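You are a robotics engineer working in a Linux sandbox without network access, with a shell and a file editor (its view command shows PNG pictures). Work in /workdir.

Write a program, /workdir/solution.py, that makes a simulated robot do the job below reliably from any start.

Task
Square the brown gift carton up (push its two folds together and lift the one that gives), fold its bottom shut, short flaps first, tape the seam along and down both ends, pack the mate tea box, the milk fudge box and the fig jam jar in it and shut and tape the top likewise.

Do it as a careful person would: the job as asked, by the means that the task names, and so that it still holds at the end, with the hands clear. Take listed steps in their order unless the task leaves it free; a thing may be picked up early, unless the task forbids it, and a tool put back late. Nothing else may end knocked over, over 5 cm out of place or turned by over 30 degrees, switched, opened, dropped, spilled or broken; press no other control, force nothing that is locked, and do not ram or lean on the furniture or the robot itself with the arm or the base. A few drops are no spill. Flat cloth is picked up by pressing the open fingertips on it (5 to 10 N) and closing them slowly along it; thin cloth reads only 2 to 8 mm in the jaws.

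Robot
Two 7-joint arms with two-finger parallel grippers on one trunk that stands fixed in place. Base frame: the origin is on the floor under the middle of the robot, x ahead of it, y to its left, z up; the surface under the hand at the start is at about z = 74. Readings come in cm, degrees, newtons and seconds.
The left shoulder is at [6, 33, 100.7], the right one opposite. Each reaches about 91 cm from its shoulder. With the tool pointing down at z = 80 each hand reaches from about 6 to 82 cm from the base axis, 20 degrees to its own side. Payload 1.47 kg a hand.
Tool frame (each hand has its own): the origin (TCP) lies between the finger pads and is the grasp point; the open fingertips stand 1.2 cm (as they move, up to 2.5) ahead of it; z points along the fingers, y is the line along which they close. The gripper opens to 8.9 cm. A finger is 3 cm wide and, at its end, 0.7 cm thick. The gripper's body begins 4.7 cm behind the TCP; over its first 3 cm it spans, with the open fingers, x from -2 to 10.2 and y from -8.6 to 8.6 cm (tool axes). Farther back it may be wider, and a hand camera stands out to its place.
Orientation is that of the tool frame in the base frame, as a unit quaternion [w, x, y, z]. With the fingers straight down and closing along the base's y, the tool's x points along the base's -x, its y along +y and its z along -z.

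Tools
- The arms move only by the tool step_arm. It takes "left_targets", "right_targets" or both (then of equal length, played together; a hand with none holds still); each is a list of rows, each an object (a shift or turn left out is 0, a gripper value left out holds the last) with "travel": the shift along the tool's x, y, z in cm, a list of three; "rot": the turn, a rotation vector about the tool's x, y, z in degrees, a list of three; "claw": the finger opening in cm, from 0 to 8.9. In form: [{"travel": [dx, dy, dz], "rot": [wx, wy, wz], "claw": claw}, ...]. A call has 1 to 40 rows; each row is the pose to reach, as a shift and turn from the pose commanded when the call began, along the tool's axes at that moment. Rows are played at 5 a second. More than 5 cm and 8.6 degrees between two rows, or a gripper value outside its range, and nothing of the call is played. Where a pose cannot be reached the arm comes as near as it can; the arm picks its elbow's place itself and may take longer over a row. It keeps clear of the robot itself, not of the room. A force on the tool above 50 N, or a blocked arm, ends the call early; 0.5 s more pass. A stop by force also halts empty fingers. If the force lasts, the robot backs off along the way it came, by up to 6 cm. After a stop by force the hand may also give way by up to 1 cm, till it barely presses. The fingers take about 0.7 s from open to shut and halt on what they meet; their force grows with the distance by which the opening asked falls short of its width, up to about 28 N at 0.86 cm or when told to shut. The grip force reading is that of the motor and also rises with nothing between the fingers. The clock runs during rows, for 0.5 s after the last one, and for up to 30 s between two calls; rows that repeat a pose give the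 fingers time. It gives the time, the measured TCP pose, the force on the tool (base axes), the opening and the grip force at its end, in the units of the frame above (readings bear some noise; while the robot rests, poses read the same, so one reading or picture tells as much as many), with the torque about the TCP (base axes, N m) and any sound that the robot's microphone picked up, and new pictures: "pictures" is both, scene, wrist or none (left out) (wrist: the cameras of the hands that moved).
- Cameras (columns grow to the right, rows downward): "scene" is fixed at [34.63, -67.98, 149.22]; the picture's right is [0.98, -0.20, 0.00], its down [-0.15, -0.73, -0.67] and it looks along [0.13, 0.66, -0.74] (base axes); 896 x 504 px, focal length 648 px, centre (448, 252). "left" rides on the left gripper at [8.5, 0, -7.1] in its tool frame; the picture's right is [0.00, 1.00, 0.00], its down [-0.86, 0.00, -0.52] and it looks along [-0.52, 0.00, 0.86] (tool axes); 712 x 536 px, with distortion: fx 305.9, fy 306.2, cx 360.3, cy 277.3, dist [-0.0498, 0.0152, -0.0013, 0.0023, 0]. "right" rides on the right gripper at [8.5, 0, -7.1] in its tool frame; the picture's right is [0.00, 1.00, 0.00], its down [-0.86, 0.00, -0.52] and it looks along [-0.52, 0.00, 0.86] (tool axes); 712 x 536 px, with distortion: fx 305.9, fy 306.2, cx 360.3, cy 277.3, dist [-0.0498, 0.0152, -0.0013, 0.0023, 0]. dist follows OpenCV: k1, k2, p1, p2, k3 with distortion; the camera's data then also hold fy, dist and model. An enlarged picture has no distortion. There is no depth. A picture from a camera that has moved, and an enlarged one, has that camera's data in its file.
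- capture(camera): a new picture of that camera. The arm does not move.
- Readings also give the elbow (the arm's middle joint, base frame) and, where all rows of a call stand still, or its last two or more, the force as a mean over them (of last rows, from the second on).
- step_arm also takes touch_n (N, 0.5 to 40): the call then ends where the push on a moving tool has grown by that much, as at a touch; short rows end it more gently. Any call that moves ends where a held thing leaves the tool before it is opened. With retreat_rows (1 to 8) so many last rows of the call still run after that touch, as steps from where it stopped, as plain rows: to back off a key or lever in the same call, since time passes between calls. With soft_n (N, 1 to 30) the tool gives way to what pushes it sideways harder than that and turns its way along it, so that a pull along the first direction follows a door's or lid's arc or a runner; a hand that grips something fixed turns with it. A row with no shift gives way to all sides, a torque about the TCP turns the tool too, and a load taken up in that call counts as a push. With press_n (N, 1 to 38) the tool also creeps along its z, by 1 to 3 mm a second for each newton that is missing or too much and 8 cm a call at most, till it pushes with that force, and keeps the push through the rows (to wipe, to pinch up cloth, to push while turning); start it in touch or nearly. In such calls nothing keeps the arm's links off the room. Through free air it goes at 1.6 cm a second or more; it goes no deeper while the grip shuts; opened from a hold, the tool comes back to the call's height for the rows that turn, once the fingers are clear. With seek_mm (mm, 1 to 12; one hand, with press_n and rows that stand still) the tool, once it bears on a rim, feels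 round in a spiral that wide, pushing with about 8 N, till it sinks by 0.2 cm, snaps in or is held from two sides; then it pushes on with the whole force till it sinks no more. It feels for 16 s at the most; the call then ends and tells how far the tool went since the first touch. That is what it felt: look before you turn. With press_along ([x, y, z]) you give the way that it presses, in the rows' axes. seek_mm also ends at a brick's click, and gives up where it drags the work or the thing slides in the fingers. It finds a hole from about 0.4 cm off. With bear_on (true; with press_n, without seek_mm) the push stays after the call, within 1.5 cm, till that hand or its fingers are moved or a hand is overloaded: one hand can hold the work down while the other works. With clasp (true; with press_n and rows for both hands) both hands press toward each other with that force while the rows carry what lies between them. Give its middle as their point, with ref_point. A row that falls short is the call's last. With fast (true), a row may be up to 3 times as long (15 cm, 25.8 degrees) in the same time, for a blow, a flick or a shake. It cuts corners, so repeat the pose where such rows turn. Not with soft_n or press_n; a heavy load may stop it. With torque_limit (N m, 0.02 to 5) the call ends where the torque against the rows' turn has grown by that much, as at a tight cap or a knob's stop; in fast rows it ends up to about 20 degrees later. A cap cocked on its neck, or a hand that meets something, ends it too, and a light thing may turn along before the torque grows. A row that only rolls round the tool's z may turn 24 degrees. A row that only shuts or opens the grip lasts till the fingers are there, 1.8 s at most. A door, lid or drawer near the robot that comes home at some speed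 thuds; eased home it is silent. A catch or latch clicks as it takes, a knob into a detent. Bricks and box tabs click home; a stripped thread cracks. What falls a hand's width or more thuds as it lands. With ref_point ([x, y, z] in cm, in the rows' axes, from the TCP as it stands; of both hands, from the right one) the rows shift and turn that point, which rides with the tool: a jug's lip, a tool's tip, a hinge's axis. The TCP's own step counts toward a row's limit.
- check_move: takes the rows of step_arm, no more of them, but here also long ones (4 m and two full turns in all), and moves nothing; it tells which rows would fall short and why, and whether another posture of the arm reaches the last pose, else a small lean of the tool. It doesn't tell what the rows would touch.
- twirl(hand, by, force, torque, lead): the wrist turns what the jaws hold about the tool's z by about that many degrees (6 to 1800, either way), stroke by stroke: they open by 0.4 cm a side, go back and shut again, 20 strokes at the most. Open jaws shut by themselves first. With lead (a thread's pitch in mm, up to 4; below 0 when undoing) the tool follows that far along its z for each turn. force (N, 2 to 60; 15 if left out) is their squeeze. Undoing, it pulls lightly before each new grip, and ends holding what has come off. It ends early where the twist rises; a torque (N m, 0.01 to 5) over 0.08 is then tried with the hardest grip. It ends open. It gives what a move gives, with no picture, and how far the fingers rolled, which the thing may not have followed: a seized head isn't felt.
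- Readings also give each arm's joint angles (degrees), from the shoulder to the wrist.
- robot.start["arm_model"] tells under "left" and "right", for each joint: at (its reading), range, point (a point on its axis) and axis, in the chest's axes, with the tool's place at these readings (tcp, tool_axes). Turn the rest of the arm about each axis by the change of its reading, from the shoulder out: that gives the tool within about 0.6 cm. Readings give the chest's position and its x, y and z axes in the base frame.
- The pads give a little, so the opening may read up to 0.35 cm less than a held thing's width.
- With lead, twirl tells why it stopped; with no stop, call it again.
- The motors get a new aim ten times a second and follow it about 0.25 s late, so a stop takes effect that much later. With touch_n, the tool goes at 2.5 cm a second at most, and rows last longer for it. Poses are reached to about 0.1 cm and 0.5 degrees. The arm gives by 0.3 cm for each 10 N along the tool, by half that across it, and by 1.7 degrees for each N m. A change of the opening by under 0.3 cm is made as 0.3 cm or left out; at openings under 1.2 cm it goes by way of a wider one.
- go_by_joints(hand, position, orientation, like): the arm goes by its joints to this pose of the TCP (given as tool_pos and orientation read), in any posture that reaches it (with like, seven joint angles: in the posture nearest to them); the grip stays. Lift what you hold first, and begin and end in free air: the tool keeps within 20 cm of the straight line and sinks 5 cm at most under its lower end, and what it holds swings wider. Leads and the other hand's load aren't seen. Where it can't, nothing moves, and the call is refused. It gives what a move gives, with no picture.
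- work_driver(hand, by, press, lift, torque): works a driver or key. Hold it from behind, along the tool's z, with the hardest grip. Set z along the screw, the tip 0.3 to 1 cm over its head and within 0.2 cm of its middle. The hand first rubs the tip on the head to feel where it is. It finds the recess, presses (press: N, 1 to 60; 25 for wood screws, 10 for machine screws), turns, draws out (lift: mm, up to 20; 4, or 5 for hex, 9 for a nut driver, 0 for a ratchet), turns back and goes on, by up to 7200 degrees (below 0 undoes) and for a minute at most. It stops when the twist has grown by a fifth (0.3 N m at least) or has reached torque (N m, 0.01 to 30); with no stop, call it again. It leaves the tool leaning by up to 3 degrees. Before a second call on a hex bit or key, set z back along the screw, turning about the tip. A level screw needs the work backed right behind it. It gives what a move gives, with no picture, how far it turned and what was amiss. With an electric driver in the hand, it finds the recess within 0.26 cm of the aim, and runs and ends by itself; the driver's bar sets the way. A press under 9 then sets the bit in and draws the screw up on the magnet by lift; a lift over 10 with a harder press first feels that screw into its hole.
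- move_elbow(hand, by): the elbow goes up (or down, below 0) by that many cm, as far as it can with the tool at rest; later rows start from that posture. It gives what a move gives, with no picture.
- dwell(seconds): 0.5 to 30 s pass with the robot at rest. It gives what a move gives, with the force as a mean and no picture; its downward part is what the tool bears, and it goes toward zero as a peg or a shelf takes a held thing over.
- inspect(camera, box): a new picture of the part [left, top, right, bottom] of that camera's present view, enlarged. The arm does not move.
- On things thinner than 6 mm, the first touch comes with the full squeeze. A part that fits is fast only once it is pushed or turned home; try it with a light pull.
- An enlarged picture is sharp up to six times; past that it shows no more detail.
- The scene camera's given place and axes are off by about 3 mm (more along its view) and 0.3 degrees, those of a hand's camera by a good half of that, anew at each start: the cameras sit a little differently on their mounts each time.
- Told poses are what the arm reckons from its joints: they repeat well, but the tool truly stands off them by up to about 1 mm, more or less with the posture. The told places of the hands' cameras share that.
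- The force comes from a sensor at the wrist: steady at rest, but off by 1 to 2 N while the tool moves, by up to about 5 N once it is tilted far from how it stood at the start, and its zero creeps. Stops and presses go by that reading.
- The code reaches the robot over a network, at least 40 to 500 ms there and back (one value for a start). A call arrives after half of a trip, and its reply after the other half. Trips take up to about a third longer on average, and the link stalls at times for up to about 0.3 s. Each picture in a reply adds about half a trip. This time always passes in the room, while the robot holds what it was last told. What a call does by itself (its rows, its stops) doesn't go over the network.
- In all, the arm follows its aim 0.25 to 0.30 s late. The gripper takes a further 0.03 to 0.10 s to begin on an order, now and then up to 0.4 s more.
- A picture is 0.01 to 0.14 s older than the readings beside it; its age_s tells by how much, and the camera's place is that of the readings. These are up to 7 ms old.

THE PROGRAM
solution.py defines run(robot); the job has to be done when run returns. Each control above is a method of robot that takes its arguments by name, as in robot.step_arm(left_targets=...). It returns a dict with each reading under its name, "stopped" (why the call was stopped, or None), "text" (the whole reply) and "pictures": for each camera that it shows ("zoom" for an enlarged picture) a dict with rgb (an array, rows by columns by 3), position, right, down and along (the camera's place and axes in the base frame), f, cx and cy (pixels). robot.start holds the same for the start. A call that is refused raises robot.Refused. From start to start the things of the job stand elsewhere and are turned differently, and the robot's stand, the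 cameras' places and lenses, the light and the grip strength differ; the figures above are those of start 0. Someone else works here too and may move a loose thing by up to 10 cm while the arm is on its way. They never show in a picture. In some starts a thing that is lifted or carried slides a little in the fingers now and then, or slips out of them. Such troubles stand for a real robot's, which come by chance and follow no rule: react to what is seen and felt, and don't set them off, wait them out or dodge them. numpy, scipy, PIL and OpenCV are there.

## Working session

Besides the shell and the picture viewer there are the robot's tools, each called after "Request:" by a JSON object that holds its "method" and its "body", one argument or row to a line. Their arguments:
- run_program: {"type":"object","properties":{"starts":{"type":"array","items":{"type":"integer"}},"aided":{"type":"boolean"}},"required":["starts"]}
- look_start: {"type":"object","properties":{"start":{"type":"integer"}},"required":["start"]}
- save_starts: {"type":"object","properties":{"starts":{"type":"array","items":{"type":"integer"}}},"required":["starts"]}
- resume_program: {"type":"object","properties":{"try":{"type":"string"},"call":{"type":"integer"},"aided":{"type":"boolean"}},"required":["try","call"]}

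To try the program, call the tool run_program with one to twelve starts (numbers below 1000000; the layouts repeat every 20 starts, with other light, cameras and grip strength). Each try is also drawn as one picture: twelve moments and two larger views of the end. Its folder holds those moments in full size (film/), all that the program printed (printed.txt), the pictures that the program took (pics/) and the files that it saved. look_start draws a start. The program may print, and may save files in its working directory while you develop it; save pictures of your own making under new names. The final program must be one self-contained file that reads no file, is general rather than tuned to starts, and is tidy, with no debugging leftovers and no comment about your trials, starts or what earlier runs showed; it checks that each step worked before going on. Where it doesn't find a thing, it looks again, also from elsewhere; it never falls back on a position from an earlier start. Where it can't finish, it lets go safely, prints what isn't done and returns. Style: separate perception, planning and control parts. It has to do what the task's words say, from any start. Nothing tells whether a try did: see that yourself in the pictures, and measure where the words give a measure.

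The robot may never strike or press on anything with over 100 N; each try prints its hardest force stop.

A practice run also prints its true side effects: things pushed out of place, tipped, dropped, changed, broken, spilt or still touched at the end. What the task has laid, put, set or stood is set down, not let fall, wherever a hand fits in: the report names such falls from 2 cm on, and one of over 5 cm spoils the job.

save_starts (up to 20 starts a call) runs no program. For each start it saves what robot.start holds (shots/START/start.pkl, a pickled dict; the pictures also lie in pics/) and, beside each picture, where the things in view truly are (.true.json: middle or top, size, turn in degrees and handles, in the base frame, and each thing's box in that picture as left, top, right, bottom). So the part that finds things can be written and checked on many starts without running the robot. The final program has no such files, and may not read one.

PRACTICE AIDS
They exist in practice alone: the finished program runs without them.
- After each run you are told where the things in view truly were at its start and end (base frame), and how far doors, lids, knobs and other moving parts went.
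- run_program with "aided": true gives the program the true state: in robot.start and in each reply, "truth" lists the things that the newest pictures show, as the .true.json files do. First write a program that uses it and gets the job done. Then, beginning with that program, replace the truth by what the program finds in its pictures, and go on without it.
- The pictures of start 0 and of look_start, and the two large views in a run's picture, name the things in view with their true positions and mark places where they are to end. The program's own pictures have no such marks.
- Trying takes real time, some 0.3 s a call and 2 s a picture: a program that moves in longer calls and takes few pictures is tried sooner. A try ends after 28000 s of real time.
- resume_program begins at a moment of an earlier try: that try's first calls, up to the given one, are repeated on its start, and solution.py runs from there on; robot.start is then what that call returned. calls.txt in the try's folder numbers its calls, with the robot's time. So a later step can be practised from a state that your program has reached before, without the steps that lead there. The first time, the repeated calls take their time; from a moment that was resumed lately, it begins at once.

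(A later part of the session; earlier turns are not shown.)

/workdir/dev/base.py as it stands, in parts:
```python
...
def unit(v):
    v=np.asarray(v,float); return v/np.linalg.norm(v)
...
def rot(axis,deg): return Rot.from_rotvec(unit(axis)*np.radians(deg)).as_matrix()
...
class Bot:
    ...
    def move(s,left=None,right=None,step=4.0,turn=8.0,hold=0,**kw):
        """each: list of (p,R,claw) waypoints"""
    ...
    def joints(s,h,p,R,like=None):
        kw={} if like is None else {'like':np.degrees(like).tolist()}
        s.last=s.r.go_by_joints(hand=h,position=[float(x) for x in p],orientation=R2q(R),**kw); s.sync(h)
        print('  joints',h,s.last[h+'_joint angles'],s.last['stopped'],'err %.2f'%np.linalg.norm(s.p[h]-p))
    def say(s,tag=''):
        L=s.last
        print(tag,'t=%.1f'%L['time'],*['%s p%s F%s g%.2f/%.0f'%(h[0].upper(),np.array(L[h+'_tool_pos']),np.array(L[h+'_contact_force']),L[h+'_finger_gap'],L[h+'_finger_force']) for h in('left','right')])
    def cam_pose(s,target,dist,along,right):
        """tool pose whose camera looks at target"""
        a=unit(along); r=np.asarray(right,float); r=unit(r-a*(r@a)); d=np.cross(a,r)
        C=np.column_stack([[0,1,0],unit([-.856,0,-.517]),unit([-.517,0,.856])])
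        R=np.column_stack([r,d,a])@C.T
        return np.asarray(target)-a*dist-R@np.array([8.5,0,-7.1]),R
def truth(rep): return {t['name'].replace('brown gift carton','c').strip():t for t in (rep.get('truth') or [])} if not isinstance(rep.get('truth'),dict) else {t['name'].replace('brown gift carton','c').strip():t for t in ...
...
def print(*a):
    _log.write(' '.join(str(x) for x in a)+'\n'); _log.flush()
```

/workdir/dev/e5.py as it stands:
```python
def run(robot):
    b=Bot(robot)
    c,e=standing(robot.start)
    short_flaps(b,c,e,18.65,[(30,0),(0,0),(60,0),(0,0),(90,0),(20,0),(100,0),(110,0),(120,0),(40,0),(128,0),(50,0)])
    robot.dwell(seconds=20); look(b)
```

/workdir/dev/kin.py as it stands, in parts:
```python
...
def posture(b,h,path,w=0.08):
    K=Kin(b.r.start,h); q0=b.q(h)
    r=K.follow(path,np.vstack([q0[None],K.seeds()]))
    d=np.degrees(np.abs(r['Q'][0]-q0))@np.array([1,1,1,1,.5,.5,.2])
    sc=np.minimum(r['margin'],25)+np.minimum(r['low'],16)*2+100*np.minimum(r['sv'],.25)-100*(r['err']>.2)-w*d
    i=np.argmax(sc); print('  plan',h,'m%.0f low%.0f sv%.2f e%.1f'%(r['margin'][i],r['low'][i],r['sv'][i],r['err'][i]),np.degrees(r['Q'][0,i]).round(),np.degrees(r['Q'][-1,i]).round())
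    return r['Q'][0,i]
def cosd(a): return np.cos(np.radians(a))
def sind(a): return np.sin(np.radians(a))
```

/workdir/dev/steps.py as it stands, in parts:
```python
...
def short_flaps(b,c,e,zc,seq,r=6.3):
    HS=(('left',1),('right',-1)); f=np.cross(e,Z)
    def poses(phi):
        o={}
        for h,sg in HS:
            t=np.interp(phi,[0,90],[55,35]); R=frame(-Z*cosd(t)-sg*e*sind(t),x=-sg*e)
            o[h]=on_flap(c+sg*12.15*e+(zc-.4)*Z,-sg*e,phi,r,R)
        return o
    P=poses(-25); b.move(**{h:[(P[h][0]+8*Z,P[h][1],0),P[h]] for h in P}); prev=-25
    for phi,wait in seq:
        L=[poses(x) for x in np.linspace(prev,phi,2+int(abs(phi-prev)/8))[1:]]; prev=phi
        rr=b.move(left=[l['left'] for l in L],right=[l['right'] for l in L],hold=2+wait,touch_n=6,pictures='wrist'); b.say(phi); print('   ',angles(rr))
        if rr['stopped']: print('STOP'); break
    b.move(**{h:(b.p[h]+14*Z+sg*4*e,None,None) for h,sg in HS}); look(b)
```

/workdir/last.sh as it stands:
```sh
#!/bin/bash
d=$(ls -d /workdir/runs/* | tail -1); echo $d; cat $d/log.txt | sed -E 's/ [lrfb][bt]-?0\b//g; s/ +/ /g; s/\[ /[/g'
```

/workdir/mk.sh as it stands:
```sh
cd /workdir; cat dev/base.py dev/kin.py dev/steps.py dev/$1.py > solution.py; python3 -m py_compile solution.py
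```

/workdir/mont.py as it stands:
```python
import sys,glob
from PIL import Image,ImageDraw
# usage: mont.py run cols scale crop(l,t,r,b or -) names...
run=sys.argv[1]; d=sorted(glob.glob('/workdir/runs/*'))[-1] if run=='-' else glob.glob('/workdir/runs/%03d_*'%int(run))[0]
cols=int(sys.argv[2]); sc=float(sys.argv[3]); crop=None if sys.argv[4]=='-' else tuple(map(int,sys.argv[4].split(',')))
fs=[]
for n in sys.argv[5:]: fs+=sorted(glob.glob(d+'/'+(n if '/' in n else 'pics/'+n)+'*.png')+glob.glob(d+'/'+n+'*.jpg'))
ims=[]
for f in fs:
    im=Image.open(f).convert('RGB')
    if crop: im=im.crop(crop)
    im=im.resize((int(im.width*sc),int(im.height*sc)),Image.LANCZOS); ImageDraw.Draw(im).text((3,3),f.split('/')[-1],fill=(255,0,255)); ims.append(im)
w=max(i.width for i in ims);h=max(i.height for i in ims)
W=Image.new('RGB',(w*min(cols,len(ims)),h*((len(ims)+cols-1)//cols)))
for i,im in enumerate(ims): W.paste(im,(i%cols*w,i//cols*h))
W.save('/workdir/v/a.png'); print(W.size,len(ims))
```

Request:
{"method": "resume_program", "body": {
  "try": "012_start0",
  "call": 37,
  "aided": true
}}

```text
start 0: the program ran to its end; ended at 112 s after 10 calls; force stops 0; side effects: none; picture: runs/013_start0/film.png
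truly, at the start (base frame, cm): brown gift carton middle [47.9, -6.2, 74.2], turned -110.0 degrees; mate tea box middle [42.2, 16.9, 76.0], turned -154.0 degrees; brown gift carton inside top [43.7, -4.7, 82.8], turned -110.0 degrees; milk fudge box middle [54.4, 27.5, 75.5], turned 64.0 degrees; fig jam jar middle [41.1, 29.4, 77.0], turned -80.0 degrees; brown gift carton back bottom flap middle [33.4, -19.1, 75.2], turned to 0.0 degrees (shut 90.0, open 0.0); brown gift carton back wall middle [42.2, -22.2, 75.2], turned to 178.0 degrees (shut 90.0, open 0.0); brown gift carton right bottom flap middle [32.6, -22.5, 74.5], turned to -0.0 degrees (shut 90.0, open 0.0); brown gift carton front bottom flap middle [39.1, -3.1, 74.2], turned to 0.0 degrees (shut 90.0, open 0.0); brown gift carton right wall middle [41.0, -25.6, 74.5], turned to 2.0 degrees (shut 90.0, open 0.0); brown gift carton left bottom flap middle [40.7, 0.1, 74.9], turned to 0.0 degrees (shut 90.0, open 0.0); brown gift carton left wall middle [49.1, -2.9, 74.9], turned to 2.0 degrees (shut 90.0, open 0.0); brown gift carton back top flap middle [51.0, -25.4, 75.2], turned to 0.0 degrees (shut 90.0, open 0.0); brown gift carton right top flap middle [49.5, -28.6, 74.5], turned to -0.0 degrees (shut 90.0, open 0.0); brown gift carton front top flap middle [56.8, -9.4, 74.2], turned to 0.0 degrees (shut 90.0, open 0.0); brown gift carton left top flap middle [57.6, -6.0, 74.9], turned to 0.0 degrees (shut 90.0, open 0.0)
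truly, at the end (base frame, cm): brown gift carton middle [38.3, -12.2, 87.6], turned -110.0 degrees; mate tea box middle [42.2, 16.9, 76.0], turned -154.0 degrees; brown gift carton inside top [46.5, -15.2, 92.1], turned -110.0 degrees; milk fudge box middle [54.4, 27.5, 75.5], turned 64.0 degrees; fig jam jar middle [41.1, 29.4, 77.0], turned -80.0 degrees; brown gift carton right bottom flap middle [42.8, -25.4, 96.3], turned to 21.5 degrees (shut 90.0, open 0.0); brown gift carton left bottom flap middle [50.0, -5.5, 96.3], turned to 22.0 degrees (shut 90.0, open 0.0); brown gift carton front bottom flap middle [38.3, -12.2, 97.0], turned to 0.1 degrees (shut 90.0, open 0.0); brown gift carton back bottom flap middle [54.5, -18.6, 97.0], turned to 0.0 degrees (shut 90.0, open 0.0); brown gift carton right wall middle [42.2, -26.8, 87.6], turned to 88.4 degrees (shut 90.0, open 0.0); brown gift carton left wall middle [50.6, -4.0, 87.6], turned to 88.4 degrees (shut 90.0, open 0.0); brown gift carton back wall middle [54.5, -18.6, 87.6], turned to 91.6 degrees (shut 90.0, open 0.0); brown gift carton right top flap middle [42.2, -26.8, 78.7], turned to -0.0 degrees (shut 90.0, open 0.0); brown gift carton left top flap middle [50.6, -4.0, 78.7], turned to -0.0 degrees (shut 90.0, open 0.0); brown gift carton back top flap middle [54.4, -18.6, 78.3], turned to 0.8 degrees (shut 90.0, open 0.0); brown gift carton front top flap middle [38.4, -12.2, 78.3], turned to 1.1 degrees (shut 90.0, open 0.0)
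truly, parts that move: brown gift carton back bottom flap turns from 90 (shut) to 0 (open) degrees: 0 at the start, 0 to 0 on the way, 0 at the end; brown gift carton back wall turns from 90 (shut) to 0 (open) degrees: 178 at the start, 90.3 to 178 on the way, 91.6 at the end; brown gift carton right bottom flap turns from 90 (shut) to 0 (open) degrees: -0 at the start, -0 to 45 on the way, 21.5 at the end; brown gift carton front bottom flap turns from 90 (shut) to 0 (open) degrees: 0 at the start, 0 to 0.1 on the way, 0.1 at the end; brown gift carton right wall turns from 90 (shut) to 0 (open) degrees: 2 at the start, 2 to 89.7 on the way, 88.4 at the end; brown gift carton left bottom flap turns from 90 (shut) to 0 (open) degrees: 0 at the start, 0 to 45.8 on the way, 22 at the end; brown gift carton left wall turns from 90 (shut) to 0 (open) degrees: 2 at the start, 2 to 89.7 on the way, 88.4 at the end; brown gift carton back top flap turns from 90 (shut) to 0 (open) degrees: 0 at the start, 0 to 0.9 on the way, 0.8 at the end
```

```bash
cd /workdir; ./last.sh | sed -E 's/ g[0-9./]+//g; s/p\[[^]]*\] //g'
```

```text
/workdir/runs/013_start0
30 t=83.5 L F[2.3 3.8 0.2] R F[-0.7 -4.3 0.2]
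 RW89 BW91 LW89 lb30 rb28 | [38.3, -12.3, 87.6] y-110.0 t90
0 t=86.2 L F[0.8 0. -0.2] R F[0.5 -0.4 0.3]
 RW88 BW92 LW88 lb12 rb11 ft1 | [38.3, -12.2, 87.6] y-110.0 t90
60 t=89.8 L F[1.2 2.3 1.6] R F[-0.8 -2.9 1.6]
 RW89 BW91 LW89 lb46 rb45 ft1 bt1 | [38.4, -12.2, 87.6] y-110.0 t90
STOP
 RW88 BW92 LW88 lb22 rb22 ft1 bt1 | [38.3, -12.2, 87.6] y-110.0 t90
 RW88 BW92 LW88 lb22 rb22 ft1 bt1 | [38.3, -12.2, 87.6] y-110.0 t90
```

```bash
cd /workdir; sed -i 's/touch_n=6,pictures/touch_n=14,pictures/' dev/steps.py; sed -i 's/\[(30,0),(0,0),(60,0),(0,0),(90,0)/[(60,0),(90,0)/' dev/e5.py; sh mk.sh e5
```

```text
(no output)
```

Request:
{"method": "resume_program", "body": {
  "try": "012_start0",
  "call": 37,
  "aided": true
}}

```text
start 0: the program ran to its end; ended at 133 s after 16 calls; force stops 0; side effects: none; picture: runs/014_start0/film.png
truly, at the start (base frame, cm): brown gift carton middle [47.9, -6.2, 74.2], turned -110.0 degrees; mate tea box middle [42.2, 16.9, 76.0], turned -154.0 degrees; brown gift carton inside top [43.7, -4.7, 82.8], turned -110.0 degrees; milk fudge box middle [54.4, 27.5, 75.5], turned 64.0 degrees; fig jam jar middle [41.1, 29.4, 77.0], turned -80.0 degrees; brown gift carton back bottom flap middle [33.4, -19.1, 75.2], turned to 0.0 degrees (shut 90.0, open 0.0); brown gift carton back wall middle [42.2, -22.2, 75.2], turned to 178.0 degrees (shut 90.0, open 0.0); brown gift carton right bottom flap middle [32.6, -22.5, 74.5], turned to -0.0 degrees (shut 90.0, open 0.0); brown gift carton front bottom flap middle [39.1, -3.1, 74.2], turned to 0.0 degrees (shut 90.0, open 0.0); brown gift carton right wall middle [41.0, -25.6, 74.5], turned to 2.0 degrees (shut 90.0, open 0.0); brown gift carton left bottom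 flap middle [40.7, 0.1, 74.9], turned to 0.0 degrees (shut 90.0, open 0.0); brown gift carton left wall middle [49.1, -2.9, 74.9], turned to 2.0 degrees (shut 90.0, open 0.0); brown gift carton back top flap middle [51.0, -25.4, 75.2], turned to 0.0 degrees (shut 90.0, open 0.0); brown gift carton right top flap middle [49.5, -28.6, 74.5], turned to -0.0 degrees (shut 90.0, open 0.0); brown gift carton front top flap middle [56.8, -9.4, 74.2], turned to 0.0 degrees (shut 90.0, open 0.0); brown gift carton left top flap middle [57.6, -6.0, 74.9], turned to 0.0 degrees (shut 90.0, open 0.0)
truly, at the end (base frame, cm): brown gift carton middle [38.2, -12.3, 87.6], turned -110.0 degrees; mate tea box middle [42.2, 16.9, 76.0], turned -154.0 degrees; brown gift carton inside top [46.4, -15.3, 92.1], turned -110.0 degrees; milk fudge box middle [54.4, 27.5, 75.5], turned 64.0 degrees; fig jam jar middle [41.1, 29.4, 77.0], turned -80.0 degrees; brown gift carton left bottom flap middle [49.0, -7.8, 93.9], turned to 68.2 degrees (shut 90.0, open 0.0); brown gift carton right bottom flap middle [43.6, -23.2, 93.8], turned to 69.3 degrees (shut 90.0, open 0.0); brown gift carton back bottom flap middle [54.4, -18.7, 97.0], turned to 0.0 degrees (shut 90.0, open 0.0); brown gift carton front bottom flap middle [38.2, -12.3, 97.0], turned to 0.1 degrees (shut 90.0, open 0.0); brown gift carton right wall middle [42.1, -26.9, 87.6], turned to 88.3 degrees (shut 90.0, open 0.0); brown gift carton left wall middle [50.5, -4.0, 87.6], turned to 88.3 degrees (shut 90.0, open 0.0); brown gift carton back wall middle [54.4, -18.7, 87.6], turned to 91.7 degrees (shut 90.0, open 0.0); brown gift carton right top flap middle [42.1, -26.9, 78.7], turned to -0.0 degrees (shut 90.0, open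 0.0); brown gift carton left top flap middle [50.5, -4.0, 78.7], turned to -0.0 degrees (shut 90.0, open 0.0); brown gift carton back top flap middle [54.4, -18.7, 78.3], turned to 0.1 degrees (shut 90.0, open 0.0); brown gift carton front top flap middle [38.3, -12.3, 78.3], turned to 1.4 degrees (shut 90.0, open 0.0)
truly, parts that move: brown gift carton back bottom flap turns from 90 (shut) to 0 (open) degrees: 0 at the start, 0 to 0 on the way, 0 at the end; brown gift carton back wall turns from 90 (shut) to 0 (open) degrees: 178 at the start, 90.7 to 178 on the way, 91.7 at the end; brown gift carton right bottom flap turns from 90 (shut) to 0 (open) degrees: -0 at the start, -0 to 127.1 on the way, 69.3 at the end; brown gift carton front bottom flap turns from 90 (shut) to 0 (open) degrees: 0 at the start, 0 to 0.1 on the way, 0.1 at the end; brown gift carton right wall turns from 90 (shut) to 0 (open) degrees: 2 at the start, 2 to 89.3 on the way, 88.3 at the end; brown gift carton left bottom flap turns from 90 (shut) to 0 (open) degrees: 0 at the start, 0 to 125.3 on the way, 68.2 at the end; brown gift carton left wall turns from 90 (shut) to 0 (open) degrees: 2 at the start, 2 to 89.3 on the way, 88.3 at the end; brown gift carton back top flap turns from 90 (shut) to 0 (open) degrees: 0 at the start, 0 to 0.8 on the way, 0.1 at the end
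```

```bash
cd /workdir; ./last.sh | sed -E 's/ g[0-9./]+//g; s/p\[[^]]*\] //g'
```

```text
/workdir/runs/014_start0
60 t=84.8 L F[2.5 3.9 3. ] R F[-1.7 -4.8 3.3]
 RW89 BW91 LW89 lb57 rb56 bt1 | [38.4, -12.3, 87.6] y-110.0 t90
90 t=87.0 L F[1.4 1.5 2.9] R F[0.1 -1.9 3.5]
 RW89 BW91 LW89 lb86 rb87 ft1 | [38.4, -12.3, 87.6] y-110.0 t90
20 t=91.0 L F[0.8 0.1 -0.1] R F[0.4 -0.6 0. ]
 RW89 BW91 LW89 lb44 rb44 ft1 | [38.3, -12.3, 87.6] y-110.0 t90
100 t=95.4 L F[1.7 1. 3.7] R F[-0.1 -1.5 3.9]
 RW88 BW92 LW88 lb97 rb98 ft1 | [38.3, -12.3, 87.6] y-110.0 t90
110 t=96.9 L F[1.3 0.1 3.5] R F[0.6 -1. 3.7]
 RW88 BW92 LW88 lb107 rb109 ft1 | [38.3, -12.3, 87.6] y-110.0 t90
120 t=98.4 L F[0.8 -0.5 3.3] R F[0.1 0.3 3.3]
 RW88 BW92 LW88 lb117 rb119 ft1 | [38.3, -12.3, 87.6] y-110.0 t90
40 t=102.5 L F[0.9 0. -0.2] R F[0.5 -0.5 -0.1]
 RW88 BW92 LW88 lb62 rb63 ft1 | [38.3, -12.3, 87.6] y-110.0 t90
128 t=107.0 L F[0.7 -0.5 3.1] R F[1.4 0.1 3.1]
 RW88 BW92 LW88 lb125 rb127 ft1 | [38.2, -12.3, 87.6] y-110.0 t90
50 t=111.0 L F[0.7 -0.1 -0.1] R F[0.3 -0.3 -0.1]
 RW88 BW92 LW88 lb68 rb69 ft1 | [38.2, -12.3, 87.6] y-110.0 t90
 RW88 BW92 LW88 lb68 rb69 ft1 | [38.2, -12.3, 87.6] y-110.0 t90
 RW88 BW92 LW88 lb68 rb69 ft1 | [38.2, -12.3, 87.6] y-110.0 t90
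```

```bash
cd /workdir
cat >> dev/steps.py <<'E'
GAM=45
GT=np.column_stack([[cosd(GAM),0,sind(GAM)],[0,-1,0],[sind(GAM),0,-cosd(GAM)]])
GP=np.array([-19.3,3.3,0.6])
def gun_tool(roller,G,claw=None): return roller+G@GP,G@GT,claw
def gun_frame(m,lean):
    """m: drawing direction (level); lean forward in degrees"""
    a=-Z*cosd(lean)-m*sind(lean); bb=-m*cosd(lean)+Z*sind(lean)
    return np.column_stack([a,bb,np.cross(a,bb)])
def say2(b,tag,h='right'):
    L=b.last; extra=[l for l in L['text'].split('\n') if l.split(':')[0] not in L and 'joints allow' not in l]
    print(tag,'t%.1f'%L['time'],'F',np.array(L[h+'_contact_force']),'M',np.array(L[h+'_moment']),'g%.2f/%.0f'%(L[h+'_finger_gap'],L[h+'_finger_force']),extra or '',{k:v for k,v in L.items() if 'sound' in k} or '')
def pick_gun(b,centre,yaw,use):
    G=rot(Z,yaw); roller=np.r_[centre[:2],76.9]+G@[14.1,-5,0]
    p,R,_=gun_tool(roller,G)
    roll=[(p+np.array([0,5,35])*(k/10)+(1-k/10)*15*Z,R@rot(Z,-18*k)) for k in range(11)]
    b.joints('right',p+15*Z,R,posture(b,'right',[(p+15*Z,R),(p+7*Z,R),(p,R),(p+7*Z,R)]+roll+use))
    b.move(right=[(p+4*Z,R,5)]); b.move(right=[(p,R,5)],touch_n=5,step=1,pictures='wrist'); say2(b,'at')
    b.move(right=(p,R,0),hold=5); say2(b,'grip')
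    b.move(right=(p+3*Z,R,0),step=.7,hold=4,pictures='wrist'); say2(b,'lift'); print(truth(b.last).get('red tape gun'))
    b.move(right=[(p+15*Z,R,0)]+[(a,c,0) for a,c in roll],step=2,turn=6,hold=3,pictures='both'); say2(b,'rolled'); print(truth(b.last).get('red tape gun'),b.last['right_joint angles'])
    return roller,G
E
cat > dev/e6.py <<'E'
def run(robot):
    b=Bot(robot)
    top=75.4; m=unit([0.342,0.94,0]); s0=np.array([34,-26,top+1.2])
    G=gun_frame(m,10)
    use=[gun_tool(s0+d,G)[:2] for d in(10*Z,0*Z,15*m)]
    pl,RL=b.cam_pose(s0+8*m,38,[0.2,-.8,-.6],[1,0,0])
    b.joints('left',pl,RL,posture(b,'left',[(pl,RL)]))
    pick_gun(b,np.array([47.9,-48.6,76.9]),10,use)
    def shot(): 
        r=robot.inspect(camera='left',box=[240,170,480,370]); t=truth(r).get('red tape gun'); print('     ',t)
    b.move(right=[gun_tool(s0+8*Z,G),gun_tool(s0+2*Z,G)],hold=3); say2(b,'over'); shot()
    b.move(right=[gun_tool(s0-2*Z,G)],touch_n=4,step=.2); say2(b,'touch'); b.say()
    s1=b.p['right']-G@GP; print(s1)
    s1=s1-0.25*Z
    b.move(right=[gun_tool(s1,G)],hold=3); say2(b,'press'); shot()
    for k in range(1,5):
        b.move(right=[gun_tool(s1+3*k*m,G)],step=.5); say2(b,'draw')
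    shot()
    s2=s1+12*m
    b.move(right=[gun_tool(s2+4*Z+3*m,G)],step=.5,hold=2); say2(b,'up'); shot()
    for lean in(-5,-20,-35):
        b.move(right=[gun_tool(s2+4*Z+(3+(10-lean)/15)*m,gun_frame(m,lean))],step=.5,turn=3,hold=2); say2(b,'lean %d'%lean); shot()
    b.move(right=[gun_tool(s2+8*Z+12*m,gun_frame(m,-35))],step=.5,turn=3,hold=2,pictures='both'); say2(b,'away'); shot()
E
sh mk.sh e6
```

```text
(no output)
```

Request:
{"method": "run_program", "body": {
  "starts": [0],
  "aided": true
}}

```text
start 0: the program ran to its end; ended at 62 s after 28 calls; force stops 0; side effects: gift tape gun is still touched; picture: runs/015_start0/film.png
truly, at the start (base frame, cm): brown gift carton middle [47.9, -6.2, 74.2], turned -110.0 degrees; mate tea box middle [42.2, 16.9, 76.0], turned -154.0 degrees; brown gift carton inside top [43.7, -4.7, 82.8], turned -110.0 degrees; milk fudge box middle [54.4, 27.5, 75.5], turned 64.0 degrees; fig jam jar middle [41.1, 29.4, 77.0], turned -80.0 degrees; brown gift carton back bottom flap middle [33.4, -19.1, 75.2], turned to 0.0 degrees (shut 90.0, open 0.0); brown gift carton back wall middle [42.2, -22.2, 75.2], turned to 178.0 degrees (shut 90.0, open 0.0); brown gift carton right bottom flap middle [32.6, -22.5, 74.5], turned to -0.0 degrees (shut 90.0, open 0.0); brown gift carton front bottom flap middle [39.1, -3.1, 74.2], turned to 0.0 degrees (shut 90.0, open 0.0); brown gift carton right wall middle [41.0, -25.6, 74.5], turned to 2.0 degrees (shut 90.0, open 0.0); brown gift carton left bottom flap middle [40.7, 0.1, 74.9], turned to 0.0 degrees (shut 90.0, open 0.0); brown gift carton left wall middle [49.1, -2.9, 74.9], turned to 2.0 degrees (shut 90.0, open 0.0); brown gift carton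 back top flap middle [51.0, -25.4, 75.2], turned to 0.0 degrees (shut 90.0, open 0.0); brown gift carton right top flap middle [49.5, -28.6, 74.5], turned to -0.0 degrees (shut 90.0, open 0.0); brown gift carton front top flap middle [56.8, -9.4, 74.2], turned to 0.0 degrees (shut 90.0, open 0.0); brown gift carton left top flap middle [57.6, -6.0, 74.9], turned to 0.0 degrees (shut 90.0, open 0.0)
truly, at the end (base frame, cm): brown gift carton middle [47.9, -6.2, 74.2], turned -110.0 degrees; mate tea box middle [42.2, 16.9, 76.0], turned -154.0 degrees; brown gift carton inside top [43.8, -4.7, 82.8], turned -110.0 degrees; milk fudge box middle [54.4, 27.5, 75.5], turned 64.0 degrees; fig jam jar middle [41.1, 29.4, 77.0], turned -80.0 degrees; red tape gun middle [38.1, -14.9, 92.6], turned 71.0 degrees; brown gift carton left bottom flap middle [40.7, 0.1, 74.9], turned to 0.0 degrees (shut 90.0, open 0.0); brown gift carton back bottom flap middle [33.4, -19.1, 75.1], turned to 0.4 degrees (shut 90.0, open 0.0); brown gift carton front bottom flap middle [39.1, -3.1, 74.2], turned to 0.0 degrees (shut 90.0, open 0.0); brown gift carton back wall middle [42.2, -22.2, 75.2], turned to 178.0 degrees (shut 90.0, open 0.0); brown gift carton right bottom flap middle [32.6, -22.5, 74.5], turned to -0.1 degrees (shut 90.0, open 0.0); brown gift carton right wall middle [41.0, -25.6, 74.5], turned to 2.0 degrees (shut 90.0, open 0.0); brown gift carton left wall middle [49.1, -2.9, 74.9], turned to 2.0 degrees (shut 90.0, open 0.0); brown gift carton back top flap middle [51.0, -25.4, 75.2], turned to 0.0 degrees (shut 90.0, open 0.0); brown gift carton right top flap middle [49.5, -28.6, 74.5], turned to 0.0 degrees (shut 90.0, open 0.0); brown gift carton front top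 flap middle [56.8, -9.4, 74.2], turned to -0.0 degrees (shut 90.0, open 0.0)
truly, parts that move: brown gift carton back bottom flap turns from 90 (shut) to 0 (open) degrees: 0 at the start, 0 to 0.4 on the way, 0.4 at the end; brown gift carton back wall turns from 90 (shut) to 0 (open) degrees: 178 at the start, 178 to 178 on the way, 178 at the end; brown gift carton right bottom flap turns from 90 (shut) to 0 (open) degrees: -0 at the start, -0.1 to -0 on the way, -0.1 at the end; brown gift carton front bottom flap turns from 90 (shut) to 0 (open) degrees: 0 at the start, 0 to 0 on the way, 0 at the end; brown gift carton right wall turns from 90 (shut) to 0 (open) degrees: 2 at the start, 2 to 2 on the way, 2 at the end; brown gift carton left bottom flap turns from 90 (shut) to 0 (open) degrees: 0 at the start, 0 to 0 on the way, 0 at the end; brown gift carton left wall turns from 90 (shut) to 0 (open) degrees: 2 at the start, 2 to 2 on the way, 2 at the end; brown gift carton back top flap turns from 90 (shut) to 0 (open) degrees: 0 at the start, 0 to 0 on the way, 0 at the end
```

```bash
cd /workdir; ./last.sh | sed -E "s/'name': 'red tape gun', //; s/'size': \[[^]]*\], //; s/'foot_top_z.*//"; python3 mont.py - 4 0.56 - 0*_zoom
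```

```text
/workdir/runs/015_start0
 plan left m29 low41 sv0.38 e0.0 [57. -26. -7. 152. 6. 31. 143.] [57. -26. -7. 152. 6. 31. 143.]
 joints left [56.4, -25.7, -6.7, 151.5, 6.0, 31.6, 142.8] None err 0.03
 plan right m15 low25 sv0.31 e0.0 [49. -40. -78. 133. 160. -23. 148.] [69. 12. -5. 122. 128. -63. 112.]
 joints right [49.1, -40.5, -78.3, 132.5, 160.9, -23.2, 147.0] None err 0.05
at t16.9 F [-0.3 -0.4 -0.1] M [0. -0.03 0.05] g5.00/0 
grip t19.2 F [0.6 -0.5 -0.3] M [-0.19 0.12 0.06] g2.20/28 
lift t21.6 F [0. -0.4 -4.4] M [-0.12 0.26 0.05] g2.20/28 
{'centre': [47.9, -48.6, 79.9], 'yaw': 10.0, 'tilt': 0, 
rolled t32.2 F [0.2 -0.3 -4.1] M [0.09 0.06 0.04] g2.20/27 
{'centre': [44.0, -47.7, 107.3], 'yaw': -105.0, 'tilt': 90, 
over t35.3 F [0.2 -0.5 -4.4] M [0.11 -0.01 0.03] g2.20/28 
 {'centre': [33.3, -28.3, 93.3], 'yaw': -110.0, 'tilt': 90, 
touch t38.8 F [-0.1 -0.4 -4.1] M [0.08 -0.04 0.04] g2.20/28 
 t=38.8 L p[31.34 0.92 95.69] F[-0.1 0.2 -0.2] g8.87/0 R p[33.57 -25.7 95.78] F[-0.1 -0.4 -4.1] g2.20/28
[34.1 -26. 76.2]
press t40.2 F [-0.1 -0.8 4.4] M [-0.05 -0.22 0.06] g2.20/28 
 {'centre': [33.3, -28.3, 91.0], 'yaw': -109.0, 'tilt': 90, 
draw t42.1 F [-0.8 -1.4 5.7] M [-0.18 0. 0.01] g2.20/28 
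draw t43.9 F [-1.1 -2. 8.1] M [-0.22 0.06 0.03] g2.20/28 
draw t45.9 F [-1.6 -2.4 9.9] M [-0.35 0.05 0.02] g2.20/29 
draw t49.5 F [-0.4 -2.2 12. ] M [-0.27 -0.08 0.06] g2.20/28 
 {'centre': [37.1, -17.5, 91.4], 'yaw': -108.0, 'tilt': 90, 
 ! right stopped err 4.82 0.9 [] [-10.2, 32.9, 85.6, 134.0, 105.9, -89.2, 131.4]
up t50.4 F [-0.6 -2.2 12. ] M [-0.26 -0.09 0.07] g2.20/28 
 {'centre': [37.1, -17.5, 91.4], 'yaw': -108.0, 'tilt': 90, 
lean -5 t52.7 F [0.1 -0.4 -4.1] M [0.04 0.02 0.04] g2.20/28 
 {'centre': [37.5, -16.9, 93.0], 'yaw': 79.0, 'tilt': 89, 
lean -20 t55.6 F [0. -0.2 -4.2] M [-0.04 0.03 0.03] g2.20/28 
 {'centre': [36.7, -19.0, 90.8], 'yaw': 73.0, 'tilt': 89, 
 ! right stopped err 1.06 4.5 [] [-95.3, 32.0, 162.4, 174.7, 89.5, -51.9, 172.6]
lean -35 t58.5 F [0. -0.3 -4.3] M [-0.08 0.03 0.06] g2.20/28 
 {'centre': [36.3, -20.0, 88.9], 'yaw': 72.0, 'tilt': 89, 
away t62.2 F [-0.1 -0.6 -4.3] M [-0.08 0.02 0.1 ] g2.20/28 
 {'centre': [38.1, -14.9, 92.6], 'yaw': 71.0, 'tilt': 90, 
(1592, 602) 8
```

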